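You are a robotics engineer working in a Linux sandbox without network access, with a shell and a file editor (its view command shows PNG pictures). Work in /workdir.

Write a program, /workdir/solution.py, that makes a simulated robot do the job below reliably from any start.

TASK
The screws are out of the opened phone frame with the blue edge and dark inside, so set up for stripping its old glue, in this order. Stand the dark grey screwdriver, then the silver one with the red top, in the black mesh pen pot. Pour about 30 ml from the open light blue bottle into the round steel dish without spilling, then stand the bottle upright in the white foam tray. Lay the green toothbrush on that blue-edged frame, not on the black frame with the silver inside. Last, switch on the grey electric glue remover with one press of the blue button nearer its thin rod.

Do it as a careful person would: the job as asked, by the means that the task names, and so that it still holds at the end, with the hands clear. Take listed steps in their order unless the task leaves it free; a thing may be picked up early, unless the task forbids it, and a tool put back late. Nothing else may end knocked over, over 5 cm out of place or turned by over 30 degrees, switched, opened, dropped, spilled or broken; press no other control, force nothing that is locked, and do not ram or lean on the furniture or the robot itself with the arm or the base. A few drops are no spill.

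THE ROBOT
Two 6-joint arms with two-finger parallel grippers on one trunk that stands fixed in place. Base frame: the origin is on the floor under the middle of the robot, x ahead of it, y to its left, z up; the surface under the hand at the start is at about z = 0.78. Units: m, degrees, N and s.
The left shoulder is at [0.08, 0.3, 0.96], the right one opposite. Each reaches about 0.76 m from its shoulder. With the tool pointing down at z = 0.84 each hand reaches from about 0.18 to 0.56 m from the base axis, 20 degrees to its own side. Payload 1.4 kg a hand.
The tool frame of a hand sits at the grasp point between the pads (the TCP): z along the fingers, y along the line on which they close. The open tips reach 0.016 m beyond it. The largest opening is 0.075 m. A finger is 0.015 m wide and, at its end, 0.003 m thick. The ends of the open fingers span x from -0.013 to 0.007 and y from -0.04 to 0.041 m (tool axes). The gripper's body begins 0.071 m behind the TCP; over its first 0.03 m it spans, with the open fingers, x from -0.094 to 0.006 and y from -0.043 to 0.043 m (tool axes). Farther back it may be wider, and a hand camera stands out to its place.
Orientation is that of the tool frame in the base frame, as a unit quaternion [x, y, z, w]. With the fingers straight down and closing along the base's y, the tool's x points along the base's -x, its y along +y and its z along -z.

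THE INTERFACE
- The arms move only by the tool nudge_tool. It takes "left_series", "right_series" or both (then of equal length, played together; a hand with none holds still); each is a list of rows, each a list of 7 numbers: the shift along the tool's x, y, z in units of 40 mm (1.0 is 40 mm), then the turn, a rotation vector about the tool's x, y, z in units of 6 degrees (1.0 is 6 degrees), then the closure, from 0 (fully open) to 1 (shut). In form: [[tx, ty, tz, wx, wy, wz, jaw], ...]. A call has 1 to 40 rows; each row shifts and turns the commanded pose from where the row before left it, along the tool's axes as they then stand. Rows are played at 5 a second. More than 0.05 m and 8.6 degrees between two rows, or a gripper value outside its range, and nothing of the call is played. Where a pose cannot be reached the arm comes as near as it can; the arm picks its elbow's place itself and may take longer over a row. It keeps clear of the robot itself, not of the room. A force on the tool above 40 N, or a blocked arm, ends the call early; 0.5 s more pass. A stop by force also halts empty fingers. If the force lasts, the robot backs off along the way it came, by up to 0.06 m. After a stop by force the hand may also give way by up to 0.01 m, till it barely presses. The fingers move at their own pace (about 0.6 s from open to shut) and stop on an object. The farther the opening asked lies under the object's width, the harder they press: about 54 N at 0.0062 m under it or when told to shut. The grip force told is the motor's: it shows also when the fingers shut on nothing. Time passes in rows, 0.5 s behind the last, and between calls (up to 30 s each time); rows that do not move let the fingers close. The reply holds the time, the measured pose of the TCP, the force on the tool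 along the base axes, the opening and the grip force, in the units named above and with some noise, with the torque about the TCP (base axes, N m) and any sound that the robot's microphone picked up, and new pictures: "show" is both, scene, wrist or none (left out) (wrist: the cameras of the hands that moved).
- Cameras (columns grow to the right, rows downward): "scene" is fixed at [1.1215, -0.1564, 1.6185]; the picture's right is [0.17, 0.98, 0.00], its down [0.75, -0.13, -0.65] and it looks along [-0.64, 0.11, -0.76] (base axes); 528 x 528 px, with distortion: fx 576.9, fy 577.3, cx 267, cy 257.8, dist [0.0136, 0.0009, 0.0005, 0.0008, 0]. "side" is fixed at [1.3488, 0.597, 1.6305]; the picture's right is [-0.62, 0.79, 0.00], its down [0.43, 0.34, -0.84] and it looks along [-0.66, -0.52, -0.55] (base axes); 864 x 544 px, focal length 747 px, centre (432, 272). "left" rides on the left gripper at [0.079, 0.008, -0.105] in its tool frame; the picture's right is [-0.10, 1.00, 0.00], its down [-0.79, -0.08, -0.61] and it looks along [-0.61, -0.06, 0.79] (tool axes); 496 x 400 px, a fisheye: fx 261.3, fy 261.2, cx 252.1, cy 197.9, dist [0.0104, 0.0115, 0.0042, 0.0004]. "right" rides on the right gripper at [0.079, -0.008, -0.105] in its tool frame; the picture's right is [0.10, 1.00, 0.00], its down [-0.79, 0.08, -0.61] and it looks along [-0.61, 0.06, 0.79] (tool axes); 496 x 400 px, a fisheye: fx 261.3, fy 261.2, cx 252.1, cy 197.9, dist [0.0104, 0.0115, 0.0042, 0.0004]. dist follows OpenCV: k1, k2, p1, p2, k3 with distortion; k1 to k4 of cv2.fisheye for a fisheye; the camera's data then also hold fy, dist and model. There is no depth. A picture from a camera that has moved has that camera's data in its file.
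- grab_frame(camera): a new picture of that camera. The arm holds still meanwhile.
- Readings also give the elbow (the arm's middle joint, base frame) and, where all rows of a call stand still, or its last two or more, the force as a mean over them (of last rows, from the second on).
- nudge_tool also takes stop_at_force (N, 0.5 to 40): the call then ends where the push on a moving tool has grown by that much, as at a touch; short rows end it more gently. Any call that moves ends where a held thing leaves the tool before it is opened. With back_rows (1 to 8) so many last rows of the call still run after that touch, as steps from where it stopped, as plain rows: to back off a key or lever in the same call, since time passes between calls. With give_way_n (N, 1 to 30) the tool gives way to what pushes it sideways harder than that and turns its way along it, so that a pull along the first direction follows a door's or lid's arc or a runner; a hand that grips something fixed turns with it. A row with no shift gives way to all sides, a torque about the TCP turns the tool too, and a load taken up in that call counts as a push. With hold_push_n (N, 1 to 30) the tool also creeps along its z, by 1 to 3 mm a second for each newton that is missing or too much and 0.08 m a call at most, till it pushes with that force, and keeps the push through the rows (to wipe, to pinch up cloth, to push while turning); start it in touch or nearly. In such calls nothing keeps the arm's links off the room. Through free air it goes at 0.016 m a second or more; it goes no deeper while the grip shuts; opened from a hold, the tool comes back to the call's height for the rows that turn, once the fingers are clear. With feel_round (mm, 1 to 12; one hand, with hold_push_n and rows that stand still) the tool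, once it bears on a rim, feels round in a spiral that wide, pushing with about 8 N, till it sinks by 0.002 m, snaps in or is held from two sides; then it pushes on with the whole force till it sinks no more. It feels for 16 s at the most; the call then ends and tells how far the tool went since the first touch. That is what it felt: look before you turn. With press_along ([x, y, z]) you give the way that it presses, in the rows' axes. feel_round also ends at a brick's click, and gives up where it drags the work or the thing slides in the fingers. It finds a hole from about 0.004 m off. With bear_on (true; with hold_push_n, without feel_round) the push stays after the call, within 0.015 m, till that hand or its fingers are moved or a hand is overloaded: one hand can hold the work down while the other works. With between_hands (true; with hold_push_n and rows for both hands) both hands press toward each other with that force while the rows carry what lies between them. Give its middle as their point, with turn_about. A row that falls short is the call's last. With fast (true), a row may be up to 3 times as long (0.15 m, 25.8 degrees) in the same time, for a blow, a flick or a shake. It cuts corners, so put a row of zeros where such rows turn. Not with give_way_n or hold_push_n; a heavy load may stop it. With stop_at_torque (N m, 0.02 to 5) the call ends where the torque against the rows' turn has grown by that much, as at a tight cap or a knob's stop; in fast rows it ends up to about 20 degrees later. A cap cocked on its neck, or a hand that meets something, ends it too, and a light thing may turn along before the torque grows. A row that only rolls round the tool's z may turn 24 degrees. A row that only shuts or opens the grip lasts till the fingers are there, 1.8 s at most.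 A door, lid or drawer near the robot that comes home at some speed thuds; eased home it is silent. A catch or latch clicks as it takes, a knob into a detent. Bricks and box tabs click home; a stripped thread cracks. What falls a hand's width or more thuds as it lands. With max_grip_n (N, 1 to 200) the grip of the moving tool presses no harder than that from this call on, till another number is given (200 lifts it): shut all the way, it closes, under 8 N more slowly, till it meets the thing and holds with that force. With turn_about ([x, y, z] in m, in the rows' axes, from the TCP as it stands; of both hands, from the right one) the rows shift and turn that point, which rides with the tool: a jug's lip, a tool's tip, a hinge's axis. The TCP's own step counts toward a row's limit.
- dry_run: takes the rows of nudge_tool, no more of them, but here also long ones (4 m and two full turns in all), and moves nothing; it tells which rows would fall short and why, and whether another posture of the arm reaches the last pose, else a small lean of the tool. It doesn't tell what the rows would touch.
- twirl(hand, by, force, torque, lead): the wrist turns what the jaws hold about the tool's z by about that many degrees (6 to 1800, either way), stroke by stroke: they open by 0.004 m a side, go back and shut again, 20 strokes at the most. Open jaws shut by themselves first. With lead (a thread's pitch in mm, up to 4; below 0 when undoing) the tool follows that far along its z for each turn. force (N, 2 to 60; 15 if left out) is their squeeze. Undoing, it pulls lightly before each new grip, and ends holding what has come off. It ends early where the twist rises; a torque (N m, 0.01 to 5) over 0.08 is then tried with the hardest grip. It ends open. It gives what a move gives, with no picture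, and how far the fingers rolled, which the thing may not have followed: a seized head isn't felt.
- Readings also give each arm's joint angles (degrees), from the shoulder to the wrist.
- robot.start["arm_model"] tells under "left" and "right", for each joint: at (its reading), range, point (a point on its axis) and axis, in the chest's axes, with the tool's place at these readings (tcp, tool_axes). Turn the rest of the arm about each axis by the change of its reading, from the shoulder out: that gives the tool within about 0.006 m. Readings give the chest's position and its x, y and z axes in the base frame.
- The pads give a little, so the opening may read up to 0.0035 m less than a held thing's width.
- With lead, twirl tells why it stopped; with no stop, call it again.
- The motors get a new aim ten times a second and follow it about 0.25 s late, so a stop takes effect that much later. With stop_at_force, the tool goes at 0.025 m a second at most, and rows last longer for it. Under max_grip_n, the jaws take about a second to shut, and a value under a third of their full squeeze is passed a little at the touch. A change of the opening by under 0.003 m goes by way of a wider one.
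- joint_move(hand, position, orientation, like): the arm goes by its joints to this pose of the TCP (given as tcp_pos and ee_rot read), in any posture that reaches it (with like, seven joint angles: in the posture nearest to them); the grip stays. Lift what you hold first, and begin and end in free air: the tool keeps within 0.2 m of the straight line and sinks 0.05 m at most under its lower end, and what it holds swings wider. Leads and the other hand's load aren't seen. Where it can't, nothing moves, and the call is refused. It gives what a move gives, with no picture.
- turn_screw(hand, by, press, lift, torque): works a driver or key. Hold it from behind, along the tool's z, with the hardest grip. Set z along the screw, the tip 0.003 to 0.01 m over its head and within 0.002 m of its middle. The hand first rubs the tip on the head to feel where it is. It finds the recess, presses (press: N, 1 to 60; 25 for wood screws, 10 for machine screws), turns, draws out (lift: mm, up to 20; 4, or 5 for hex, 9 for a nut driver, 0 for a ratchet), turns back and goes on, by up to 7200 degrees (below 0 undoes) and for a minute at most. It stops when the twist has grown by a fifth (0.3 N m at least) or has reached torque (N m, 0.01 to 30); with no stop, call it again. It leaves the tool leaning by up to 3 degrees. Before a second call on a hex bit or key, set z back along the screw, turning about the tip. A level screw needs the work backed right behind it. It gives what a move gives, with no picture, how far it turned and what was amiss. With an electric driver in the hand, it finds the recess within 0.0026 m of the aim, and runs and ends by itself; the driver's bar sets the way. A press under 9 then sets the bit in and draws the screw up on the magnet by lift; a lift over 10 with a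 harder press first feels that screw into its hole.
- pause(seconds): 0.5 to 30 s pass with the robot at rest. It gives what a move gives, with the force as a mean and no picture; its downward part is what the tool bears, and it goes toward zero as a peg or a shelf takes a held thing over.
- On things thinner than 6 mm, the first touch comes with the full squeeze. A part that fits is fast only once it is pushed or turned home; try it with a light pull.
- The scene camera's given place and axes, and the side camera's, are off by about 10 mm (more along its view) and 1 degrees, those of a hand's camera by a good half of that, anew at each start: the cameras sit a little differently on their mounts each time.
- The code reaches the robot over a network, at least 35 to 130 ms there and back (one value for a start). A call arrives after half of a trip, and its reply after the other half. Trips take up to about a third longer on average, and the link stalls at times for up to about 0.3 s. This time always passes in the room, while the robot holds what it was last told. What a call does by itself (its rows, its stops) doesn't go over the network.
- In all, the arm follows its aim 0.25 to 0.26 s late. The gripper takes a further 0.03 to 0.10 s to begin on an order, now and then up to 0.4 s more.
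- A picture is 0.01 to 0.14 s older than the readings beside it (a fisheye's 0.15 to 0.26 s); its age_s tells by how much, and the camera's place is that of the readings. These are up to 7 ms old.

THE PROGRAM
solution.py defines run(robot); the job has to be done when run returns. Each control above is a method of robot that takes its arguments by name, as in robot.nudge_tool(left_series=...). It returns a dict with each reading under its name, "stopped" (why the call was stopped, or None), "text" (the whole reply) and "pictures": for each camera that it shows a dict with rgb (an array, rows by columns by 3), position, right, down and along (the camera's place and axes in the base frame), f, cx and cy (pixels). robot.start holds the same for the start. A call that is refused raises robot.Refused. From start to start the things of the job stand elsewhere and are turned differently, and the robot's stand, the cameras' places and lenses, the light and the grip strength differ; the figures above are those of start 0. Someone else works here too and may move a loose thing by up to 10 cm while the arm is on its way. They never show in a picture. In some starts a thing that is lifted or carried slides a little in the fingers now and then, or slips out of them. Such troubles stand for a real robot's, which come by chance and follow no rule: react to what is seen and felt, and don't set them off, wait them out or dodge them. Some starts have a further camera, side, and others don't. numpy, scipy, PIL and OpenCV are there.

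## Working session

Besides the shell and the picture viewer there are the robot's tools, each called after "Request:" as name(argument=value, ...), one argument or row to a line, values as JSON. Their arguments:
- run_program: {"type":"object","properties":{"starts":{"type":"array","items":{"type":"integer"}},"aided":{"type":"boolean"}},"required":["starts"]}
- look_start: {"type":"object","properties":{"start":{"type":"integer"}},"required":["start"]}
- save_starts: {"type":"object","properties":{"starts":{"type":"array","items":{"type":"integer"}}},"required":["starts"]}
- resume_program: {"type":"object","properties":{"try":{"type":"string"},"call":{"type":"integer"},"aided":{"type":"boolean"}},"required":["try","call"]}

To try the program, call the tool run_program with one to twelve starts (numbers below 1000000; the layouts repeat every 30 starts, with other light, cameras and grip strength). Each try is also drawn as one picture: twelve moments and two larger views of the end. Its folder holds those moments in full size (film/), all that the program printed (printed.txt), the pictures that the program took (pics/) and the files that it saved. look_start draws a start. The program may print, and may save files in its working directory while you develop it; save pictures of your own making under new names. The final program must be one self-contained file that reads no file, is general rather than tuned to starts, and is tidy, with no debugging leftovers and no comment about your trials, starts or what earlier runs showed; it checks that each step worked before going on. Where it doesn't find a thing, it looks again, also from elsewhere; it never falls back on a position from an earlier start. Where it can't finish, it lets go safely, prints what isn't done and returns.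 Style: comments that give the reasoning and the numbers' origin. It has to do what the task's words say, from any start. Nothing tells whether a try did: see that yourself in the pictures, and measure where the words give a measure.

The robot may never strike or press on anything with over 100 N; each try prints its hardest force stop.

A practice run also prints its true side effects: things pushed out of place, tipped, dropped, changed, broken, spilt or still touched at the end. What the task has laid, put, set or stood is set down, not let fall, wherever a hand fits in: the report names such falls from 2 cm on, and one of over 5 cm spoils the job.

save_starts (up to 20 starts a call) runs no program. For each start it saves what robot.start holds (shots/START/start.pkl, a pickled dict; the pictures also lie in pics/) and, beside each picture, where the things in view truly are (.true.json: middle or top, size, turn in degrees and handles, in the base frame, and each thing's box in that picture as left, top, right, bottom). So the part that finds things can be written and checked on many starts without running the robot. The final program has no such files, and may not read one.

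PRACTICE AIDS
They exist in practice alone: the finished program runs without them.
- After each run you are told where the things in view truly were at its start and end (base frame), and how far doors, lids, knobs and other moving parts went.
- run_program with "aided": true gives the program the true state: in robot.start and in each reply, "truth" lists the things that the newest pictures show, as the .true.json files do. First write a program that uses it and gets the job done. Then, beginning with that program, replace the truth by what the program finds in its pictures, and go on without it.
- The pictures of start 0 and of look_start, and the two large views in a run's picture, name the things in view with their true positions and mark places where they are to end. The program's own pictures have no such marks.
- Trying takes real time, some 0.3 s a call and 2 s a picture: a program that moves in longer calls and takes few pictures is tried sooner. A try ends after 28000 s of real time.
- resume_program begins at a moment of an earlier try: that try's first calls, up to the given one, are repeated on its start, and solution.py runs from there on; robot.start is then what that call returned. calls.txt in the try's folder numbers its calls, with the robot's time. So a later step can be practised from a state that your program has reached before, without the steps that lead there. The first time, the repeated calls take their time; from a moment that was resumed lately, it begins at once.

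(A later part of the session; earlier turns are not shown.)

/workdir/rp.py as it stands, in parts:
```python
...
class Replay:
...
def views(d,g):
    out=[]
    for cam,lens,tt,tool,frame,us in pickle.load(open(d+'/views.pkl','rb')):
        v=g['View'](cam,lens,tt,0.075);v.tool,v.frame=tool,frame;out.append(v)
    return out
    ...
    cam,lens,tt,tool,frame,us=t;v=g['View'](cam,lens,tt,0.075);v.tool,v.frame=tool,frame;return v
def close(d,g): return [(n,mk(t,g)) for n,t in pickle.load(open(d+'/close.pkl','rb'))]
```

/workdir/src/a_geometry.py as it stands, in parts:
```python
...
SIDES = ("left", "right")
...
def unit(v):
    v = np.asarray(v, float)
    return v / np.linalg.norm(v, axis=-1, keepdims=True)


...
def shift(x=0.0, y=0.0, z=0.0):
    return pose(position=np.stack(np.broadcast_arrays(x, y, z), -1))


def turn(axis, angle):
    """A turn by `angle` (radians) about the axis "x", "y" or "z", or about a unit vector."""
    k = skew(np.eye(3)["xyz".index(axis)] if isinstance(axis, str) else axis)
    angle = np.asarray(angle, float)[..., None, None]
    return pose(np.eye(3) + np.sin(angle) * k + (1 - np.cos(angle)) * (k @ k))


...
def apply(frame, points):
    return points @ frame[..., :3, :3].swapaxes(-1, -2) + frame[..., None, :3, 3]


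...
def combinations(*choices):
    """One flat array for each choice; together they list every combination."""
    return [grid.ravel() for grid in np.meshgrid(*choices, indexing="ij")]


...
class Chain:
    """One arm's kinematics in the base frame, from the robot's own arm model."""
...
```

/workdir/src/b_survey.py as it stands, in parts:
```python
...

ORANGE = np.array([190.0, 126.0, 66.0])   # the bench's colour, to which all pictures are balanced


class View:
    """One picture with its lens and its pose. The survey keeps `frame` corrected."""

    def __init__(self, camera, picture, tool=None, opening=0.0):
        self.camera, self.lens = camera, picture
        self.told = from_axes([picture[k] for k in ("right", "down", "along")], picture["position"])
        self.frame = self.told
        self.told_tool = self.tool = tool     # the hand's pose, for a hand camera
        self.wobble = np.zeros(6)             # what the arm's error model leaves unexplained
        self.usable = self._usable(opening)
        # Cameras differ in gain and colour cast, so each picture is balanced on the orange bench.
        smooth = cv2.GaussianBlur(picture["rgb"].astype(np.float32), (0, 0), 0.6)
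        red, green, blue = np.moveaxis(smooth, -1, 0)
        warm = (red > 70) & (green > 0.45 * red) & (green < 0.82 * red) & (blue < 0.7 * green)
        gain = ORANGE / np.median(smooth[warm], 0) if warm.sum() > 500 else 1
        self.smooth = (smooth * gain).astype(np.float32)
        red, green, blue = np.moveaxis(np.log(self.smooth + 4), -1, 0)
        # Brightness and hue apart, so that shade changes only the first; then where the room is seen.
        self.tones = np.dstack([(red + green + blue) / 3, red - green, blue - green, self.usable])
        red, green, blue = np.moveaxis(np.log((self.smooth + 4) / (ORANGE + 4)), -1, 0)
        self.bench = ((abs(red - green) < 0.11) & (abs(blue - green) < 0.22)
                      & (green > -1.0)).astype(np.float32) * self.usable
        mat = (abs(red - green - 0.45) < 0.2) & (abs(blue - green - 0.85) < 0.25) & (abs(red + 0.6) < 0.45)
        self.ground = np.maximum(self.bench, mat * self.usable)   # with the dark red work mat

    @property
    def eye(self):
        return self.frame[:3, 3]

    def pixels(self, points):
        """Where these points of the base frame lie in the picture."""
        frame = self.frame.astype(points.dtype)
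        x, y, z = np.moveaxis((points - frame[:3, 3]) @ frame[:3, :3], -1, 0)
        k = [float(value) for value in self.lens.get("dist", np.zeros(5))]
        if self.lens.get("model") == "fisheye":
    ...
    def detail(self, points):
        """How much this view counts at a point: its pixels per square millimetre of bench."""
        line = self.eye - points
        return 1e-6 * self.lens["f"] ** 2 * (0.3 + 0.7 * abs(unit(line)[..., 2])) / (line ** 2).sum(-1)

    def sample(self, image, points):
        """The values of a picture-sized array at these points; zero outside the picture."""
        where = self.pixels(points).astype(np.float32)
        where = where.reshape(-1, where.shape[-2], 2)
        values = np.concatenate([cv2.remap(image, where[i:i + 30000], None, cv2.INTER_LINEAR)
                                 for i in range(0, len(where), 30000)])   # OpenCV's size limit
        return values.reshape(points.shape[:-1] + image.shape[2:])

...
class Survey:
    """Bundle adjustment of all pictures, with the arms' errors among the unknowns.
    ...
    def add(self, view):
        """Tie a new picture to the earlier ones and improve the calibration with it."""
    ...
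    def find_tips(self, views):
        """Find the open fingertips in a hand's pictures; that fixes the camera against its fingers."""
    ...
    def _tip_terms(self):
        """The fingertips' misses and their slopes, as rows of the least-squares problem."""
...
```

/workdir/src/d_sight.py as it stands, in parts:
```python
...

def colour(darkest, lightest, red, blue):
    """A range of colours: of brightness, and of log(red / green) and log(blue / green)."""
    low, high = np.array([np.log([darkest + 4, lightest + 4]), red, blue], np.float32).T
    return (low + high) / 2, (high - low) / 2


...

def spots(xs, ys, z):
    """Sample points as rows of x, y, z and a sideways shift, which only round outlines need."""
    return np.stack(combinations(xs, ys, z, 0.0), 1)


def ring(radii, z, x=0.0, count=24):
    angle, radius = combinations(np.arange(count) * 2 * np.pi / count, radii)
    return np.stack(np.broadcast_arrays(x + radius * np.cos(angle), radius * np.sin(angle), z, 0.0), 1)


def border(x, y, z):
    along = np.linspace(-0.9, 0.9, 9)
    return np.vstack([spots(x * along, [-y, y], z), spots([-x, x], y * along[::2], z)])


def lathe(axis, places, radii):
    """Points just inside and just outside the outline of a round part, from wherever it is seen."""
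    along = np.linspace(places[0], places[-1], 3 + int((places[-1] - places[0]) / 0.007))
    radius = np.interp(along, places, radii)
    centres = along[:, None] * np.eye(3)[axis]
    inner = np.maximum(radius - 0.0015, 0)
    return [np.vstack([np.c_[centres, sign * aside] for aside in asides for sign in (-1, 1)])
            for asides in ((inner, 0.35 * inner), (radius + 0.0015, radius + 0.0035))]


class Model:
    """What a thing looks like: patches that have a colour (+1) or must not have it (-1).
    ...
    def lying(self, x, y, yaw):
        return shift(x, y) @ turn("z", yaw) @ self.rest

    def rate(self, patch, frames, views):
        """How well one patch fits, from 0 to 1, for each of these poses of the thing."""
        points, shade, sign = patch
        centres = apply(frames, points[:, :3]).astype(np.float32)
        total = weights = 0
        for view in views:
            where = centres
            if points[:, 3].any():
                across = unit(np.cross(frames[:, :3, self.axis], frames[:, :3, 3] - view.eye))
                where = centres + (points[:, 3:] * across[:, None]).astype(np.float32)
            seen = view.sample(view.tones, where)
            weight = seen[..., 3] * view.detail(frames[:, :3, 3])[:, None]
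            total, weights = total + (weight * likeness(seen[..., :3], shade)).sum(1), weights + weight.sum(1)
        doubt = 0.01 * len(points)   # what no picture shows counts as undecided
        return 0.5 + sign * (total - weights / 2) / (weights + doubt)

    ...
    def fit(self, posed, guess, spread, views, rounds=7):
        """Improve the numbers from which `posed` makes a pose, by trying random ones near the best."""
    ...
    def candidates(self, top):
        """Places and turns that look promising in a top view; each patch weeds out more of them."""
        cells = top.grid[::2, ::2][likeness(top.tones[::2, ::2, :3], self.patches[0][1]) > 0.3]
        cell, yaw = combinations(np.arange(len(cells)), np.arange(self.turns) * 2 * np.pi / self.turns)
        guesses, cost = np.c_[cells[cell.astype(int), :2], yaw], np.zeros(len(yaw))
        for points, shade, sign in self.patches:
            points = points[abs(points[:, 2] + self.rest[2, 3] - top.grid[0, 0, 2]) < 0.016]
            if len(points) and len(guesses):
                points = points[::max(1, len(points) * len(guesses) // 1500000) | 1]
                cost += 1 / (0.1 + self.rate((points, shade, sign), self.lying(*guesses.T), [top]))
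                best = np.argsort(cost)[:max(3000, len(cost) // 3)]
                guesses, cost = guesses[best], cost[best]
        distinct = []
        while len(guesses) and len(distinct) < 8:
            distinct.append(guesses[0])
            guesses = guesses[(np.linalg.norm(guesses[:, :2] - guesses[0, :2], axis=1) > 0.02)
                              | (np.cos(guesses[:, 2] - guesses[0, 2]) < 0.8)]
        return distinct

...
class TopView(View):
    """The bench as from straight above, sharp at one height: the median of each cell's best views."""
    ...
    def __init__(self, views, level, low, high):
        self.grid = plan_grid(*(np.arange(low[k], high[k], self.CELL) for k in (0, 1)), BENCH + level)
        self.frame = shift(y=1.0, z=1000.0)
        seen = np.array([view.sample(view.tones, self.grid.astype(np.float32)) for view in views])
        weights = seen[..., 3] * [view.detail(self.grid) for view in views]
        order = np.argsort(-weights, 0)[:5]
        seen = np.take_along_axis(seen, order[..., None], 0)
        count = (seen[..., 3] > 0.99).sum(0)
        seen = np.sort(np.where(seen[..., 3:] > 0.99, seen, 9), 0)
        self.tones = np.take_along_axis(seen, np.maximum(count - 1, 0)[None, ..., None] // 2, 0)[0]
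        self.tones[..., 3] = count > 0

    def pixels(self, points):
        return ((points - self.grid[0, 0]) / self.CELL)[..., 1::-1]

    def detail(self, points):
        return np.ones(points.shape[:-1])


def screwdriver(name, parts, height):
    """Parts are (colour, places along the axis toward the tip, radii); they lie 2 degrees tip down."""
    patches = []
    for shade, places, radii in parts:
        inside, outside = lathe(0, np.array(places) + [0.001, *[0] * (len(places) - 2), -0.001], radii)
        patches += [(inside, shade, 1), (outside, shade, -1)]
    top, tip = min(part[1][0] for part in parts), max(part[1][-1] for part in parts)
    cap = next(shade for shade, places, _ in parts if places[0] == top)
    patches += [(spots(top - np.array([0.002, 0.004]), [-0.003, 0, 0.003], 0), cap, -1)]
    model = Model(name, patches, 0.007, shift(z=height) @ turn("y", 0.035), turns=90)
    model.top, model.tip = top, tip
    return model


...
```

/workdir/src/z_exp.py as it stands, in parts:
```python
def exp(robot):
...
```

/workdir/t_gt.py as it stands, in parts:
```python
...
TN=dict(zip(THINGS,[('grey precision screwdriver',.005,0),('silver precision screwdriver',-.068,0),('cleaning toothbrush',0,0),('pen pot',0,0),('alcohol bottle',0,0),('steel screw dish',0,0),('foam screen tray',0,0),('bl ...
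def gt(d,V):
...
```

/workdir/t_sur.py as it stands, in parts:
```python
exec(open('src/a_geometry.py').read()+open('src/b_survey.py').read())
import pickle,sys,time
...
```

View /workdir/view/o.png

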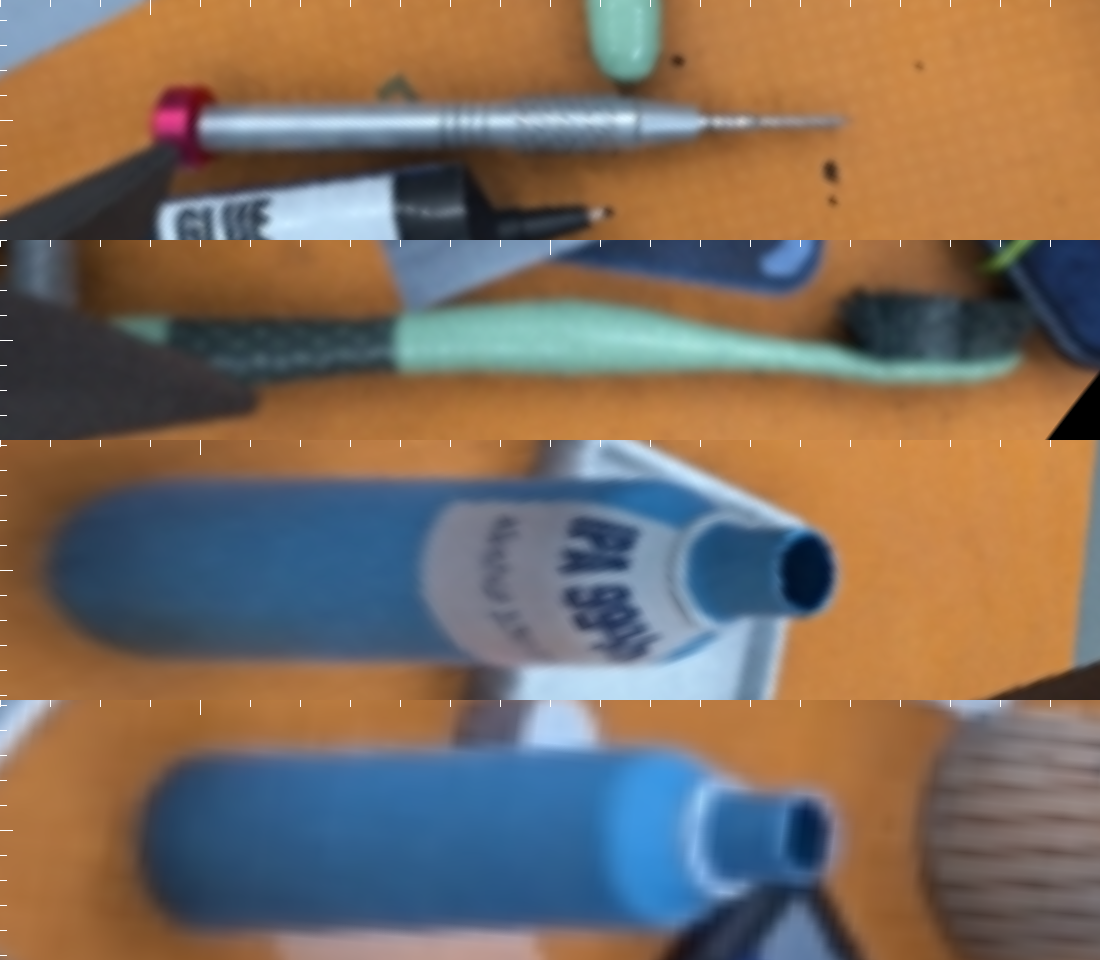

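```bash
cd /workdir; python3 - <<'E'
p='src/b_survey.py';s=open(p).read()
s=s.replace('''ORANGE = np.array([190.0, 126.0, 66.0])   # the bench's colour, to which all pictures are balanced
''','''ORANGE = np.array([190.0, 126.0, 66.0])   # the bench's colour, to which all pictures are balanced


def colour(darkest, lightest, red, blue):
    """A range of colours: of brightness, and of log(red / green) and log(blue / green)."""
    low, high = np.array([np.log([darkest + 4, lightest + 4]), red, blue], np.float32).T
    return [((low + high) / 2, (high - low) / 2)]


def likeness(tones, ranges):
    """1 well inside one of these ranges of colours, 0.5 on its border and 0 far outside."""
    away = [np.square(np.square((tones[..., :3] - middle) / half)).sum(-1) for middle, half in ranges]
    return 1 / (1 + np.square(np.min(away, 0)))


# Read off balanced pictures, in which grey looks a little blue.
BARE = colour(35, 330, (0.28, 0.53), (-0.88, -0.38))
GROUND = BARE + colour(35, 130, (0.52, 0.95), (-0.1, 0.36))   # the bench or its dark red work mat
DARK = colour(4, 125, (-0.48, 0.27), (-0.32, 0.45))
BLACK = colour(-2, 62, (-2.0, 0.4), (-0.4, 1.6))
STEEL = colour(50, 450, (-0.42, 0.26), (-0.32, 0.40))
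SILVER = colour(75, 450, (-0.38, 0.18), (-0.22, 0.38))
WHITE = colour(135, 400, (-0.32, 0.10), (-0.15, 0.28))
RED = colour(15, 190, (0.58, 2.6), (-0.35, 1.3))
GREEN = colour(70, 330, (-0.70, 0.06), (-0.40, 0.03))
LIGHT_BLUE = colour(40, 260, (-1.5, -0.15), (0.08, 0.62))
BLUE = colour(50, 260, (-1.0, -0.15), (0.24, 0.9))
''')
a=s.index("        red, green, blue = np.moveaxis(np.log((self.smooth");b=s.index("    @property\n    def eye")
s=s[:a]+'''        self.bench, self.ground = ((likeness(self.tones, shade) > 0.5) * self.usable for shade in (BARE, GROUND))

'''+s[b:]
open(p,'w').write(s)
p='src/d_sight.py';s=open(p).read()
s=s[:s.index('def colour(')]+s[s.index('def spots('):]
s=s.replace('''            where = centres
            if points[:, 3].any():
                across = unit(np.cross(frames[:, :3, self.axis], frames[:, :3, 3] - view.eye))
                where = centres + (points[:, 3:] * across[:, None]).astype(np.float32)
            seen = view.sample(view.tones, where)
            weight = seen[..., 3] * view.detail(frames[:, :3, 3])[:, None]
            total, weights = total + (weight * likeness(seen[..., :3], shade)).sum(1), weights + weight.sum(1)
''','''            where, worth = centres, view.detail(frames[:, :3, 3])
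            if points[:, 3].any():   # an outline is only good when it is seen from the side
                across = np.cross(frames[:, :3, self.axis], unit(frames[:, :3, 3] - view.eye))
                where = centres + (points[:, 3:] * unit(across)[:, None]).astype(np.float32)
                worth = worth * (1.0 if isinstance(view, TopView) else (across ** 2).sum(1))
            seen = view.sample(view.tones, where)
            weight = seen[..., 3] * worth[:, None]
            total, weights = total + (weight * likeness(seen, shade)).sum(1), weights + weight.sum(1)
''')
s=s.replace("cells = top.grid[::2, ::2][likeness(top.tones[::2, ::2, :3], self.patches[0][1]) > 0.3]","cells = top.grid[::2, ::2][(top.on_bench & (likeness(top.tones, self.patches[0][1]) > 0.3))[::2, ::2]]")
s=s.replace('''        self.tones[..., 3] = count > 0
''','''        self.tones[..., 3] = count > 0
        ground = cv2.erode((likeness(self.tones, GROUND) > 0.5).astype(np.uint8), np.ones((9, 9)))
        self.on_bench = np.zeros(ground.shape, np.uint8)
        if ground.any():
            cv2.fillConvexPoly(self.on_bench, cv2.convexHull(cv2.findNonZero(ground)), 1)
        self.on_bench = cv2.dilate(self.on_bench, np.ones((31, 31))) > 0
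''')
s=s[:s.index('def screwdriver(')]+'''def round_part(axis, places, radii, shade, stout=1.0):
    """The two patches of a round part: its colour inside its outline, and not just outside."""
    inside, outside = lathe(axis, places, radii)
    return [(inside, shade, 1), (outside * [1, 1, 1, stout], shade, -1)]


def tip_surround(x):
    """Bare ground on both sides of a screwdriver's bit, which ends at x, and beyond it."""
    return (np.vstack([spots(x - np.array([0, 0.006, 0.012, 0.018]), [-0.005, 0.005], 0.004),
                       spots(x + np.array([0.004, 0.007]), 0, 0)]) * [1, 1, 0, 1], GROUND, 1)


# All sizes are measured in close pictures of the things. The screwdrivers' x runs toward the tip,
# and their wide caps tilt them by 2 degrees.
GREY_DRIVER = Model("dark grey screwdriver", [
    *round_part(0, [-0.023, 0.023, 0.031], [0.0062, 0.0062, 0.003], DARK), tip_surround(0.053),
    *round_part(0, [-0.052, -0.026], [0.0045, 0.0045], DARK),
    (lathe(0, [-0.064, -0.056], [0.0087, 0.0087])[0], DARK, 1),
    (spots(np.linspace(0.035, 0.05, 5), 0, 0), BARE, -1)], 0.007, shift(z=0.0068) @ turn("y", 0.035), turns=90)
SILVER_DRIVER = Model("silver screwdriver", [
    (lathe(0, [-0.003, 0.002], [0.007, 0.007])[0], RED, 1), tip_surround(0.133),
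    *round_part(0, [0.007, 0.062], [0.0047, 0.0047], SILVER),
    *round_part(0, [0.064, 0.07, 0.091, 0.103], [0.0047, 0.0057, 0.0057, 0.003], SILVER),
    (spots([-0.0065, -0.008], [-0.003, 0, 0.003], 0), RED, -1),
    (spots(np.linspace(0.108, 0.13, 6), 0, 0), BARE, -1)], 0.007, shift(z=0.0085) @ turn("y", 0.035), turns=90)
# The toothbrush is 11 mm thick one way and 15 mm the other, and may lie either way.
TOOTHBRUSH = Model("green toothbrush", [
    *round_part(0, [-0.029, 0.0, 0.025], [0.0055, 0.006, 0.0045], GREEN, 1.25),
    *round_part(0, [-0.074, -0.033], [0.0055, 0.0055], DARK, 1.2),
    (lathe(0, [-0.09, -0.078], [0.004, 0.0055])[0], GREEN, 1),
    (spots(np.linspace(0.03, 0.05, 5), 0, 0), GREEN, 1)], 0.007, shift(z=0.006), turns=90)
POT = Model("pen pot", [
    (ring([0.015, 0.036], 0.003), DARK, 1), (ring([0.042, 0.046], 0.003), DARK, -1),
    (ring(0.039, 0.096, count=48), DARK, 1), (ring([0.0425, 0.045], 0.098), DARK, -1)], 0.007)
BOTTLE = Model("light blue bottle", [
    *round_part(2, [0.01, 0.05], [0.0183, 0.0183], LIGHT_BLUE),
    (lathe(2, [0.055, 0.09], [0.0183, 0.0183])[1], LIGHT_BLUE, -1), (ring(0.0155, 0.097), LIGHT_BLUE, 1),
    (ring([0.002, 0.0055], 0.122, count=8), BLACK, 1)], 0.028, axis=2)
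DISH = Model("steel dish", [
    (ring([0.008, 0.02], 0.015), SILVER, 1), (ring([0.039, 0.043], 0.025), STEEL, 1),
    (ring([0.047, 0.05], 0.025), STEEL, -1), (ring([0.048, 0.054], 0.025), GROUND, 1)], 0.028)
TRAY = Model("white foam tray", [
    (spots(np.linspace(-0.07, 0.07, 7), [-0.025, 0, 0.025], 0.005), WHITE, 1),
    (border(0.087, 0.043, 0.014), SILVER, 1), (border(0.092, 0.048, 0.014), SILVER, -1),
    (border(0.099, 0.055, 0.01), GROUND, 1)], 0.007, turns=60)
FRAME = Model("blue-edged phone frame", [
    (spots(np.linspace(-0.035, 0.034, 6), [-0.02, 0, 0.02], 0.005), DARK, 1),
    (spots(np.linspace(-0.06, 0.06, 13), [-0.0305, 0.0305], 0.007), SILVER, 1),
    (spots(0.041, np.linspace(-0.024, 0.024, 9), 0.006), SILVER, 1),
    (spots([-0.056, -0.05, 0.049, 0.053], [-0.015, 0, 0.015], 0.005), DARK, 1),
    (border(0.085, 0.042, 0.008), GROUND, 1)], 0.007, turns=90)
# Its origin lies under the power button; the rod points along x and the other button is 42 mm back.
REMOVER = Model("glue remover", [
    (ring(0.0035, 0.028, count=12), BLUE, 1), (ring(0.0035, 0.028, -0.042, 12), BLUE, 1),
    (np.vstack([ring(0.0075, 0.028, x, 12) for x in (0, -0.042)]), BLUE, -1),
    (spots([-0.072, -0.066, -0.06, -0.054], [-0.006, 0, 0.006], 0.026), STEEL, 1),
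    (spots([0.035, 0.045, 0.055], [-0.006, 0.006], 0.014), GROUND, 1),
    (spots(np.linspace(0.025, 0.08, 12), 0, 0.014), GROUND, -1)], 0.028, turns=72)
THINGS = [GREY_DRIVER, SILVER_DRIVER, TOOTHBRUSH, POT, BOTTLE, DISH, TRAY, FRAME, REMOVER]
'''
open(p,'w').write(s)
E
cat > t_det.py <<'E'
from t_gt import *
for d in sys.argv[2:]:
    V=rp.views(d,globals());G,k=gt(d,V);t=time.time();C=rp.close(d,globals()) if os.path.exists(d+'/close.pkl') else []
    tops={l:TopView(V,l,(.05,-.85),(.85,.65)) for l in(.007,.028)};print(d,abs(k).round(4))
    for m in G:
        if not any(x in m.name for x in sys.argv[1].split(',')): continue
        t=time.time();o=[]
        for g in m.candidates(tops[m.level]):
            place=m.lying(*g)[:3,3];best=sorted(V,key=lambda v:-v.detail(place)*v.sample(v.usable,place[None])[0])[:6]
            s,g=m.fit(m.lying,g,[.004,.004,.05],best,6);ok=np.linalg.norm(g[:2]-G[m][:2])<.02 and(m.turns==1 or m is TRAY or np.cos(g[2]-G[m][2])>.9)
            o.append((s,ok,g,best))
        tr=max([x for x in o if x[1]],key=lambda x:x[0],default=None);fa=max([x for x in o if not x[1]],key=lambda x:x[0],default=(0,0,np.zeros(3)))
        line=f'{m.name[:12]:12s} false {fa[0]:.2f} {fa[2][:2].round(2)} '
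        if tr:
            line+=f'true {tr[0]:.2f} rank {[x[1] for x in o].index(True)} dGT {((tr[2]-G[m])[:2]*1e3).round()} {np.array([m.rate(p,m.lying(*tr[2])[None],tr[3])[0]*100 for p in m.patches]).astype(int)}'
            for v in [v for n,v in C if n==TN[m][0]]: s,g=m.fit(m.lying,tr[2],[.003,.003,.03],[v]);line+=f' | {s:.2f} {((g-tr[2])[:2]*1e3).round(1)}'
        print(line)
E
python3 t_det.py '' runs/012_start{0,9,23}
```

```text
runs/012_start0 0.9982
dark grey sc false 0.66 [ 0.48 -0.2 ] true 0.86 rank 0 dGT [ 4. -3.] [78 97 96 82 94 63 98] | 0.93 [ 0.  -0.5] | 0.87 [ 3.  -1.3]
silver screw false 0.64 [ 0.4  -0.04] true 0.87 rank 0 dGT [6. 0.] [84 89 84 93 82 91 77 96] | 0.80 [-1.2  1.6] | 0.91 [6.4 3.6]
green toothb false 0.38 [0.33 0.63] true 0.94 rank 0 dGT [ 0. -1.] [92 94 90 95 93 94] | 0.85 [1.  2.6] | 0.82 [3.2 2.1]
pen pot      false 0.58 [ 0.43 -0.83] true 0.79 rank 0 dGT [ 1. -0.] [95 70 93 64] | 0.90 [0.  0.5] | 0.81 [-0.8 -1.4]
light blue b false 0.42 [ 0.52 -0.68] true 0.73 rank 1 dGT [-1. -1.] [75 93 94 64 54] | 0.60 [ 1.  -1.2] | 0.84 [ 0.9 -1.1]
steel dish   false 0.62 [0.77 0.16] true 0.72 rank 0 dGT [-2. -1.] [97 91 60 54] | 0.94 [1.6 1.1] | 0.90 [-0.4  2.3]
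white foam t false 0.67 [ 0.73 -0.32] true 0.75 rank 1 dGT [1. 1.] [88 78 60 74] | 0.95 [-7.8 -6.6] | 0.94 [-6.7 -6.7]
blue-edged p false 0.85 [ 0.43 -0.11] true 0.92 rank 0 dGT [-1. -0.] [96 89 90 97 88] | 0.98 [1.1 1.2] | 0.97 [ 2.3 -0.5]
glue remover false 0.57 [ 0.43 -0.6 ] true 0.86 rank 0 dGT [-2.  0.] [94 98 52 98 95 98] | 0.97 [0.7 0.2] | 0.99 [ 0.8 -0.1]
runs/012_start9 1.0007
dark grey sc false 0.73 [ 0.4  -0.32] true 0.85 rank 0 dGT [ 4. -4.] [76 97 94 83 96 62 98] | 0.91 [ 2.7 -0.6] | 0.86 [ 3.4 -2.2]
silver screw false 0.65 [ 0.39 -0.  ] true 0.92 rank 0 dGT [ 3. -2.] [86 94 93 91 95 90 85 98] | 0.97 [1.8 1.2] | 0.92 [7.2 2.4]
green toothb false 0.63 [0.52 0.21] true 0.92 rank 0 dGT [-0. -2.] [90 89 89 95 94 89] | 0.84 [1.3 0.7] | 0.87 [1.9 0.3]
pen pot      false 0.60 [ 0.4  -0.07] true 0.76 rank 0 dGT [0. 1.] [95 63 90 63] | 0.89 [ 2.2 -2.2] | 0.82 [ 1.4 -3.1]
light blue b false 0.42 [ 0.47 -0.61] true 0.78 rank 3 dGT [0. 1.] [70 96 95 76 61] | 0.67 [ 0.3 -4.3] | 0.81 [-0.1 -3.4]
steel dish   false 0.64 [ 0.69 -0.22] true 0.72 rank 0 dGT [-1. -1.] [98 88 59 56] | 0.95 [1.1 1.9] | 0.95 [ 2.  -1.1]
white foam t false 0.63 [0.81 0.19] true 0.79 rank 0 dGT [ 0. -0.] [97 75 67 79] | 0.99 [4.  1.1] | 0.95 [-1.6 -0. ]
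blue-edged p false 0.79 [ 0.42 -0.08] true 0.89 rank 0 dGT [-1. -1.] [96 85 88 96 78] | 0.98 [-2.   0.5] | 0.97 [ 0.5 -2.5]
glue remover false 0.57 [ 0.42 -0.58] 
runs/012_start23 1.0026
dark grey sc false 0.68 [0.41 0.02] true 0.89 rank 0 dGT [-5. -0.] [78 93 92 80 91 92 98] | 0.96 [-1.7  1.3] | 0.95 [ 2.7 -0.5]
silver screw false 0.66 [0.39 0.06] 
green toothb false 0.40 [ 0.73 -0.7 ] true 0.93 rank 0 dGT [-1.  0.] [93 93 84 94 94 96] | 0.84 [0.  2.6] | 0.95 [2.4 2. ]
pen pot      false 0.58 [ 0.39 -0.75] true 0.75 rank 0 dGT [ 0. -0.] [98 59 89 64] | 0.84 [0.4 0.3] | 0.75 [0.8 1.5]
light blue b false 0.48 [ 0.45 -0.63] true 0.77 rank 0 dGT [ 0. -0.] [58 98 97 75 70] | 0.63 [-1.9 -0.7] | 0.87 [-3.4 -2.9]
steel dish   false 0.66 [ 0.57 -0.65] true 0.73 rank 0 dGT [-2.  0.] [99 97 62 52] | 0.92 [1.6 0.8] | 0.80 [1.8 1.8]
white foam t false 0.71 [0.76 0.29] true 0.82 rank 2 dGT [-1.  1.] [99 88 66 79] | 0.99 [-0.4 -3.7] | 0.80 [ 2.  -3.8]
blue-edged p false 0.75 [ 0.45 -0.04] true 0.85 rank 0 dGT [ 0. -0.] [95 79 84 97 71] | 0.99 [-1.6  1.2] | 0.96 [2.5 1.1]
glue remover false 0.52 [ 0.46 -0.6 ] 
```

```bash
cd /workdir; cat > t_top.py <<'E'
from t_gt import *
rows=[]
def rgb(t):
    g=t[...,0]-(t[...,1]+t[...,2])/3;return (np.exp(np.dstack([g+t[...,1],g,g+t[...,2]]))-4).clip(0,255).astype(np.uint8)
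for d in sys.argv[1:]:
    V=rp.views(d,globals());G,k=gt(d,V);row=[]
    for m in (REMOVER,SILVER_DRIVER):
        c=G[m][:2]+(-.02 if m is REMOVER else -.03);top=TopView(V,m.level,c-.075,c+.0749)
        row+=[rgb(top.tones),np.repeat((likeness(top.tones,m.patches[0][1])*255).astype(np.uint8)[...,None],3,2)]
        F=m.lying(*G[m]);print(m.name,[round(float(m.rate(p,F[None],[top])[0]),2) for p in m.patches],[round(float(v.detail(F[:3,3])*v.sample(v.usable,F[None,:3,3])[0]),2) for v in V])
    rows.append(np.hstack(row))
cv2.imwrite('view/o.png',cv2.resize(np.vstack(rows),None,fx=2.5,fy=2.5)[...,::-1])
E
python3 t_top.py runs/012_start{9,23}
```

```text
glue remover [0.95, 0.99, 0.29, 0.99, 0.71, 0.22] [0.17, 0.28, 0.0, 0.63, 0.23, 0.19, 0.0, 0.22, 0.0, 0.0, 0.18, 0.31, 0.0, 0.0, 0.49, 0.0, 0.0, 0.0]
silver screwdriver [0.81, 0.83, 0.78, 0.67, 0.76, 0.81, 0.74, 0.99] [0.23, 0.2, 0.0, 0.0, 0.0, 0.0, 0.24, 0.1, 0.59, 0.2, 0.0, 0.0, 0.12, 0.18, 0.0, 0.0, 0.0, 0.27]
glue remover [0.97, 0.99, 0.35, 0.99, 0.9, 0.4] [0.2, 0.28, 0.0, 0.0, 0.0, 0.0, 0.24, 0.0, 0.36, 0.13, 0.0, 0.26, 0.34, 0.0, 0.0, 0.0, 0.0, 0.41]
silver screwdriver [0.46, 0.91, 0.99, 0.82, 0.99, 0.77, 0.48, 0.99] [0.13, 0.24, 0.0, 0.0, 0.25, 0.16, 0.09, 0.0, 0.0, 0.0, 0.0, 0.07, 0.21, 0.09, 0.19, 0.0, 0.0, 0.06]
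```

View /workdir/view/o.png

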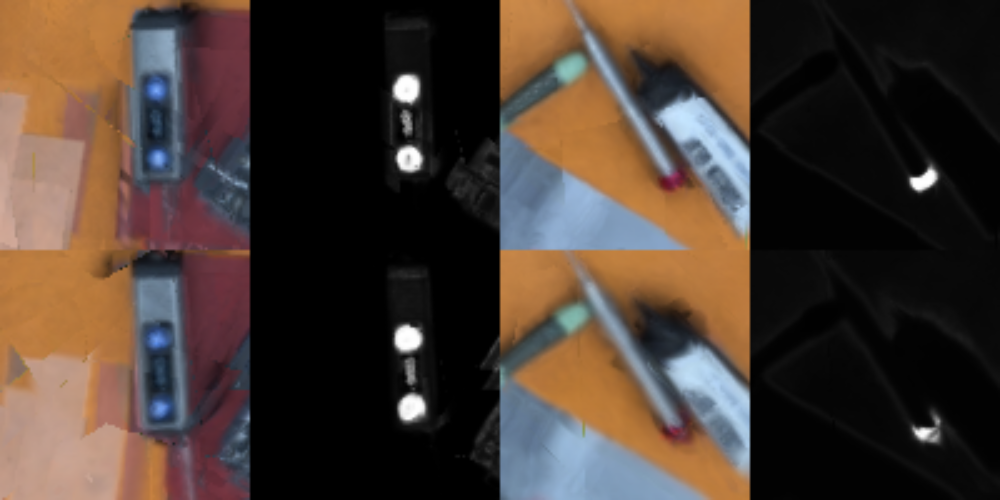

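```bash
cd /workdir; python3 - <<'E'
p='src/d_sight.py';s=open(p).read()
s=s.replace('''        points, shade, sign = patch
        centres = apply(frames, points[:, :3]).astype(np.float32)
''','''        points, shade, sign = patch
        layers, points = len(points) if points.ndim == 3 else 1, points.reshape(-1, 4)
        centres = apply(frames, points[:, :3]).astype(np.float32)
''')
s=s.replace('''            weight = seen[..., 3] * worth[:, None]
            total, weights = total + (weight * likeness(seen, shade)).sum(1), weights + weight.sum(1)
        doubt = 0.01 * len(points)   # what no picture shows counts as undecided
        return 0.5 + sign * (total - weights / 2) / (weights + doubt)
''','''            seen = seen.reshape(len(frames), layers, -1, 4)
            weight = seen[..., 3].min(1) * worth[:, None]
            total = total + (weight * (sign * (likeness(seen, shade) - 0.5)).max(1)).sum(1)
            weights = weights + weight.sum(1)
        return 0.5 + total / (weights + 0.01 * weight.shape[1])   # what no picture shows is undecided
''')
a=s.index("        for points, shade, sign in self.patches:\n            points = points[abs");b=s.index("        distinct = []")
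s=s[:a]+'''        for points, shade, sign in self.patches:
            points = points.reshape(-1, 4)
            points = points[abs(points[:, 2] + self.rest[2, 3] - top.grid[0, 0, 2]) < 0.013]
            if len(points) and len(guesses):
                points = points[::max(1, len(points) * len(guesses) // 1500000) | 1]
                rate = self.rate((points, shade, sign), self.lying(*guesses.T), [top])
                guesses, cost = guesses[rate > 0.2], (cost + 1 / (0.1 + rate))[rate > 0.2]
        guesses = guesses[np.argsort(cost)]
'''+s[b:]
s=s.replace("| (np.cos(guesses[:, 2] - guesses[0, 2]) < 0.8)]","| (np.cos(guesses[:, 2] - guesses[0, 2]) < 0.5)]")
s=s.replace('''def lathe(axis''','''def skirt(points):
    """Points beside a rim. From one side the thing's wall hides them, so its foot may stand in."""
    return np.array([points, points * [1, 1, 0, 1]])


def lathe(axis''')
s=s.replace('''    (ring([0.015, 0.036], 0.003), DARK, 1), (ring([0.042, 0.046], 0.003), DARK, -1),
    (ring(0.039, 0.096, count=48), DARK, 1), (ring([0.0425, 0.045], 0.098), DARK, -1)], 0.007)''',
'''    (ring([0.015, 0.036], 0.003), DARK, 1), (skirt(ring([0.0425, 0.046], 0.098)), DARK, -1),
    (ring(0.039, 0.096, count=48), DARK, 1), (ring([0.0425, 0.045], 0.099), DARK, -1),
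    (skirt(ring(0.05, 0.098)), GROUND, 1)], 0.007)''')
s=s.replace("(ring([0.047, 0.05], 0.025), STEEL, -1), (ring([0.048, 0.054], 0.025), GROUND, 1)]","(skirt(ring(0.047, 0.025)), STEEL, -1), (skirt(ring([0.049, 0.055], 0.025)), GROUND, 1)]")
s=s.replace('''(border(0.092, 0.048, 0.014), SILVER, -1),
    (border(0.099, 0.055, 0.01), GROUND, 1)]''','''(skirt(border(0.092, 0.048, 0.014)), SILVER, -1),
    (skirt(border(0.097, 0.053, 0.014)), GROUND, 1)]''')
s=s.replace("(np.vstack([ring(0.0075, 0.028, x, 12) for x in (0, -0.042)]), BLUE, -1)","(np.vstack([ring(radius, 0.028, x, 8) for x in (0, -0.042) for radius in (0.008, 0.011)]), BLUE, -1)")
s=s.replace('''RED, 1), tip_surround(0.133),
    *round_part(0, [0.007, 0.062], [0.0047, 0.0047], SILVER),''','''RED, 1),
    *round_part(0, [0.007, 0.062], [0.0047, 0.0047], SILVER), tip_surround(0.133),''')
open(p,'w').write(s)
E
python3 t_det.py '' runs/012_start{0,9,23} runs/010_start{13,19} | cut -c1-150
```

```text
runs/012_start0 0.9947
dark grey sc false 0.69 [ 0.52 -0.15] true 0.86 rank 0 dGT [ 3. -2.] [78 97 96 82 94 63 98] | 0.93 [ 0.1 -0.5] | 0.87 [ 3.  -1.3]
silver screw false 0.69 [ 0.46 -0.19] true 0.87 rank 0 dGT [5. 2.] [84 84 93 89 82 91 77 96] | 0.80 [-1.2  1.6] | 0.91 [6.4 3.6]
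green toothb false 0.38 [0.33 0.63] true 0.94 rank 0 dGT [-0.  0.] [92 94 90 95 93 94] | 0.85 [1.  2.6] | 0.82 [3.2 2.1]
pen pot      false 0.65 [ 0.4  -0.09] true 0.87 rank 0 dGT [1. 0.] [96 94 93 64 94] | 0.98 [-0.2  0.3] | 0.84 [ 0.3 -0.1]
light blue b false 0.42 [ 0.52 -0.68] true 0.73 rank 1 dGT [ 1. -1.] [75 93 94 64 54] | 0.60 [ 1.  -1.2] | 0.84 [ 0.9 -1.1]
steel dish   false 0.71 [ 0.41 -0.39] true 0.90 rank 4 dGT [-0. -1.] [97 91 89 83] | 0.94 [0.9 1.3] | 0.92 [-0.7  2.7]
white foam t false 0.61 [0.81 0.17] true 0.84 rank 4 dGT [-0.  0.] [86 77 95 79] | 0.97 [-4.4 -5.3] | 0.99 [-2.9 -7.7]
blue-edged p false 0.85 [ 0.43 -0.11] true 0.92 rank 0 dGT [-1. -0.] [96 89 90 97 88] | 0.98 [1.1 1.2] | 0.97 [ 2.3 -0.5]
glue remover false 0.63 [ 0.43 -0.59] true 0.93 rank 0 dGT [-1.  0.] [94 98 76 98 95 98] | 0.97 [ 0.6 -0.1] | 0.99 [0.7 0.3]
runs/012_start9 0.9995
dark grey sc false 0.71 [ 0.41 -0.39] true 0.85 rank 0 dGT [ 3. -4.] [76 97 94 83 96 62 98] | 0.91 [ 2.7 -0.6] | 0.86 [ 3.4 -2.2]
silver screw false 0.69 [ 0.44 -0.16] true 0.92 rank 0 dGT [ 2. -1.] [86 93 91 94 95 90 85 98] | 0.97 [1.8 1.2] | 0.92 [7.2 2.4]
green toothb false 0.63 [0.52 0.2 ] true 0.92 rank 0 dGT [-1. -1.] [90 89 89 95 94 89] | 0.84 [1.3 0.7] | 0.87 [1.9 0.3]
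pen pot      false 0.70 [ 0.4  -0.07] true 0.82 rank 0 dGT [1. 0.] [97 88 88 62 81] | 0.98 [ 0.7 -1.4] | 0.88 [ 0.4 -1.9]
light blue b false 0.42 [ 0.47 -0.61] true 0.78 rank 3 dGT [1. 0.] [70 96 95 76 61] | 0.67 [ 0.3 -4.3] | 0.81 [-0.1 -3.4]
steel dish   false 0.70 [ 0.7  -0.23] true 0.90 rank 2 dGT [-2. -1.] [98 89 90 82] | 0.95 [1.8 1.4] | 0.96 [ 2.4 -0.4]
white foam t false 0.62 [0.81 0.19] true 0.88 rank 1 dGT [ 0. -0.] [97 74 94 89] | 0.99 [5.  1.4] | 0.99 [-0.4 -0.8]
blue-edged p false 0.58 [ 0.62 -0.69] true 0.89 rank 0 dGT [-1. -1.] [96 86 88 96 78] | 0.98 [-2.   0.6] | 0.97 [ 0.5 -2.4]
glue remover false 0.68 [ 0.4  -0.18] true 0.93 rank 0 dGT [-1. -1.] [93 98 75 98 95 99] | 0.98 [-1.3 -0.5] | 0.99 [-2.6 -3. ]
runs/012_start23 1.0011
dark grey sc false 0.75 [ 0.44 -0.26] true 0.89 rank 0 dGT [-4.  0.] [78 93 92 80 91 92 98] | 0.96 [-1.6  1.3] | 0.95 [ 2.8 -0.5]
silver screw false 0.69 [ 0.44 -0.1 ] true 0.82 rank 0 dGT [2. 1.] [69 87 87 82 89 85 65 98] | 0.88 [-1.9  2.7] | 0.91 [7.7 4.7]
green toothb false 0.69 [0.51 0.27] true 0.93 rank 0 dGT [-1.  1.] [93 93 84 94 94 96] | 0.84 [0.  2.6] | 0.95 [2.4 2. ]
pen pot      false 0.65 [ 0.39 -0.01] true 0.83 rank 0 dGT [0. 0.] [98 83 89 65 84] | 0.92 [0.3 0. ] | 0.83 [1.4 1.8]
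light blue b false 0.48 [ 0.45 -0.63] true 0.77 rank 0 dGT [ 1. -1.] [58 98 97 75 70] | 0.63 [-1.9 -0.7] | 0.87 [-3.4 -2.9]
steel dish   false 0.74 [0.76 0.24] true 0.89 rank 0 dGT [-1.  0.] [98 97 85 78] | 0.91 [0.6 1.1] | 0.92 [0.6 4.3]
white foam t false 0.76 [0.76 0.29] true 0.93 rank 0 dGT [-1. -2.] [99 90 90 91] | 0.99 [ 2.2 -0.5] | 0.95 [ 4.3 -5.7]
blue-edged p false 0.76 [ 0.45 -0.04] true 0.85 rank 0 dGT [ 0. -0.] [95 79 84 97 71] | 0.99 [-1.6  1.2] | 0.96 [2.5 1.1]
glue remover false 0.63 [ 0.4  -0.13] true 0.92 rank 0 dGT [-1.  1.] [92 97 73 98 94 99] | 0.97 [2.4 1.1] | 0.97 [ 3.2 -0.7]
runs/010_start13 0.9976
dark grey sc false 0.78 [ 0.41 -0.26] true 0.88 rank 0 dGT [ 2. -4.] [84 97 97 82 95 68 98]
silver screw false 0.69 [ 0.4 -0.1] true 0.90 rank 0 dGT [-0.  1.] [81 92 92 96 92 89 78 98]
green toothb false 0.68 [0.47 0.27] true 0.94 rank 0 dGT [-2. -0.] [96 92 88 95 97 95]
pen pot      false 0.61 [ 0.35 -0.  ] true 0.81 rank 1 dGT [1. 0.] [98 88 90 54 87]
light blue b false 0.49 [ 0.39 -0.6 ] true 0.69 rank 1 dGT [ 6. -0.] [72 92 91 66 44]
steel dish   false 0.75 [0.72 0.24] true 0.87 rank 0 dGT [-3.  1.] [97 87 89 75]
white foam t false 0.61 [ 0.66 -0.28] true 0.87 rank 0 dGT [1. 1.] [90 75 95 87]
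blue-edged p false 0.54 [ 0.34 -0.84] true 0.95 rank 0 dGT [-0. -1.] [98 90 99 98 87]
runs/010_start19 1.0058
dark grey sc false 0.65 [ 0.49 -0.12] true 0.89 rank 0 dGT [-4. -1.] [79 92 95 92 71 96 98]
silver screw false 0.70 [ 0.44 -0.15] true 0.90 rank 0 dGT [ 2. -1.] [78 90 92 98 94 91 79 99]
green toothb false 0.43 [0.33 0.65] true 0.94 rank 0 dGT [-2. -1.] [92 93 88 96 95 95]
pen pot      false 0.68 [ 0.39 -0.8 ] true 0.82 rank 0 dGT [-0. -0.] [97 80 87 62 88]
light blue b false 0.58 [ 0.44 -0.69] 
steel dish   false 0.69 [ 0.44 -0.34] true 0.94 rank 0 dGT [-3. -1.] [98 93 94 88]
white foam t false 0.57 [ 0.68 -0.2 ] true 0.87 rank 1 dGT [-1.  0.] [92 84 86 85]
blue-edged p false 0.63 [ 0.64 -0.66] true 0.90 rank 0 dGT [-0.  0.] [97 80 98 97 78]
glue remover false 0.63 [ 0.41 -0.55] true 0.92 rank 0 dGT [-1.  1.] [92 94 79 98 93 99]
```

```bash
cd /workdir; python3 - <<'E'
p='src/d_sight.py';s=open(p).read()
a=s.index('GREY_DRIVER = Model');b=s.index('# The toothbrush is')
s=s[:a]+'''GREY_DRIVER = Model("dark grey screwdriver", [
    *round_part(0, [-0.023, 0.023, 0.031], [0.0062, 0.0062, 0.003], DARK), tip_surround(0.053),
    *round_part(0, [-0.052, -0.026], [0.0045, 0.0045], DARK), (flanks(np.linspace(-0.02, 0.03, 6), 0.011), GROUND, 1),
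    (flanks([-0.064, -0.06, -0.056], 0.0068), DARK, 1), (flanks([-0.069, -0.051], 0.0072), DARK, -1),
    (spots(np.linspace(0.035, 0.05, 5), 0, 0), GROUND, -1)], 0.007, shift(z=0.0068) @ turn("y", 0.035), turns=90)
SILVER_DRIVER = Model("silver screwdriver", [
    (flanks([-0.003, 0, 0.003], 0.0058), RED, 1), *round_part(0, [0.009, 0.062], [0.0047, 0.0047], SILVER),
    tip_surround(0.133), *round_part(0, [0.064, 0.07, 0.091, 0.103], [0.0047, 0.0057, 0.0057, 0.003], SILVER),
    (flanks([-0.008, 0.008], 0.0065), RED, -1),
    (spots(np.linspace(0.108, 0.13, 6), 0, 0), GROUND, -1)], 0.007, shift(z=0.0085) @ turn("y", 0.035), turns=90)
'''+s[b:]
s=s.replace('''def skirt(points)''','''def flanks(xs, aside):
    """Points on both sides of the x axis, as it is seen."""
    return np.stack(combinations(xs, 0.0, 0.0, [-aside, aside]), 1)


def skirt(points)''')
s=s.replace('''    *round_part(2, [0.01, 0.05], [0.0183, 0.0183], LIGHT_BLUE),
''','''    *round_part(2, [0.01, 0.05], [0.0183, 0.0183], LIGHT_BLUE), (ring(0.01, 0.028, count=8), LIGHT_BLUE, 1),
    (skirt(ring(0.03, 0.028)), LIGHT_BLUE, -1), (skirt(ring(0.026, 0.028)), GROUND, 1),
''')
open(p,'w').write(s)
E
python3 t_det.py 'grey,silver,bottle' runs/012_start{0,9,23} runs/010_start{13,19} | cut -c1-150
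cat > t_cal.py <<'E'
from t_gt import *
d=sys.argv[1];r=rp.Replay(d);S=Survey({s:Chain(r.start,s) for s in SIDES})
V=rp.views(d,globals());C=rp.close(d,globals());D=pickle.load(open('gt.pkl','rb'))
for i,v in enumerate(V):
    S.add(v)
    if i in(10,17): S.find_tips([w for w in S.views if w.camera==v.camera][1:])
def rep():
    o=[]
    for m in THINGS:
        vs=[S.place(v) for n,v in C if n==TN[m][0]];g=m.fit(m.lying,D[d,m.name],[.004,.004,.03],vs)[1]
        a,b=(m.fit(m.lying,g,[.003,.003,.03],[v])[1] for v in vs);o.append(np.linalg.norm((a-b)[:2])*1e3)
    print(np.round(o,1),S._tip_terms()[1].round(1),np.degrees(S.offsets['left']).round(1),(S.mounts['left'][3:]*1e3).round(1))
rep();t=time.time()
for n,v in C: S.add(v)
print(time.time()-t,S.agreeing[18:]);rep()
E
python3 t_cal.py runs/012_start0 & python3 t_cal.py runs/012_start23; wait
```

```text
runs/012_start0 0.9946
dark grey sc false 0.66 [ 0.45 -0.35] true 0.85 rank 0 dGT [ 4. -3.] [79 97 97 82 93 99 48 95 99] | 0.95 [-0.3  0.4] | 0.90 [ 2.4 -0.8]
silver screw false 0.67 [ 0.39 -0.05] true 0.89 rank 0 dGT [2. 1.] [84 88 93 93 81 91 84 92] | 0.87 [-1.7  1.8] | 0.94 [5.1 2.6]
light blue b false 0.47 [ 0.42 -0.69] true 0.49 rank 1 dGT [-17.   2.] [71 70 86 76 46 72 53 12] | 0.53 [14.2 -1.4] | 0.81 [13.  -2.9]
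runs/012_start9 0.9993
dark grey sc false 0.68 [ 0.44 -0.32] true 0.84 rank 0 dGT [ 4. -5.] [78 97 93 82 95 99 46 96 99] | 0.93 [1.9 0.5] | 0.88 [ 2.6 -1.3]
silver screw false 0.65 [ 0.52 -0.12] true 0.92 rank 0 dGT [ 1. -1.] [83 95 91 94 94 90 92 97] | 0.98 [2. 1.] | 0.94 [4.7 0.7]
light blue b false 0.49 [0.73 0.38] true 0.79 rank 1 dGT [1. 0.] [70 96 99 82 66 95 75 60] | 0.68 [ 1.1 -3.5] | 0.79 [-0.3 -3.6]
runs/012_start23 1.0011
dark grey sc false 0.68 [ 0.44 -0.26] true 0.81 rank 0 dGT [-5. -0.] [78 93 92 80 90 95 93 43 98] | 0.87 [-1.3  1.5] | 0.94 [ 2.5 -0.4]
silver screw false 0.68 [ 0.52 -0.06] true 0.85 rank 0 dGT [1. 1.] [62 92 87 85 88 85 90 97] | 0.97 [-0.7  2.5] | 0.95 [5.  1.2]
light blue b false 0.46 [ 0.38 -0.13] true 0.77 rank 0 dGT [ 1. -1.] [57 98 94 82 68 97 73 65] | 0.66 [-1.9 -0.9] | 0.86 [-3.7 -1.3]
runs/010_start13 0.9974
dark grey sc false 0.66 [0.45 0.3 ] true 0.89 rank 0 dGT [ 2. -5.] [86 97 97 81 95 99 65 94 99]
silver screw false 0.66 [ 0.48 -0.06] true 0.91 rank 0 dGT [-1.  0.] [78 93 92 97 92 89 91 97]
light blue b false 0.46 [0.69 0.45] true 0.54 rank 2 dGT [-15.  -1.] [65 83 95 82 62 82 49 15]
runs/010_start19 1.0056
dark grey sc false 0.59 [ 0.35 -0.06] true 0.76 rank 2 dGT [-6. -2.] [85 92 92 90 61 99 96 34 99]
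silver screw false 0.64 [ 0.49 -0.15] true 0.93 rank 0 dGT [ 0. -1.] [82 96 93 99 94 91 92 98]
light blue b false 0.53 [ 0.44 -0.69] true 0.78 rank 4 dGT [-1. -0.] [70 90 83 84 66 93 66 78]
[3.1 7.1 2.6 1.4 0.7 2.3 2.8 2.  0.5] [ 1.   0.  -1.6  0.1  0.2 -0.2 -2.7  0.7] [-2.1  0.4 -0.2  2.  -0.9  1.7] [-5.5 -2.1 -2. ]
60.71935319900513 [ 81  63  62  58  85  73  93 116  82  72  63  59 148 108  76  50  76  61]
[2.6 6.2 1.3 1.6 1.8 2.5 2.8 1.4 0.8] [ 1.5  0.  -2.5  0.5  0.3  0.2 -2.8  1. ] [-2.2  0.2  0.1  1.8 -0.8  1.8] [-5.4 -2.3 -2.8]
[4.1 5.7 2.4 2.  1.6 3.  5.5 3.9 2. ] [ 0.5  1.1 -0.5 -0.8  1.5  0.5 -1.6 -0.1] [-0.8  0.8 -0.6  4.4 -1.7 -1. ] [-2.6  0.4 -4. ]
67.57792735099792 [ 86  66  67  66 106  81 126 142  51  75  53  70  86  74  41  40  77  13]
[1.2 2.6 1.  1.2 1.8 0.4 4.8 3.2 0.3] [ 0.2  1.3 -1.2  0.2  1.7  0.4 -2.1 -0.1] [-0.7  0.5  0.1  4.  -1.7 -1. ] [-3.   0.1 -4.4]
```

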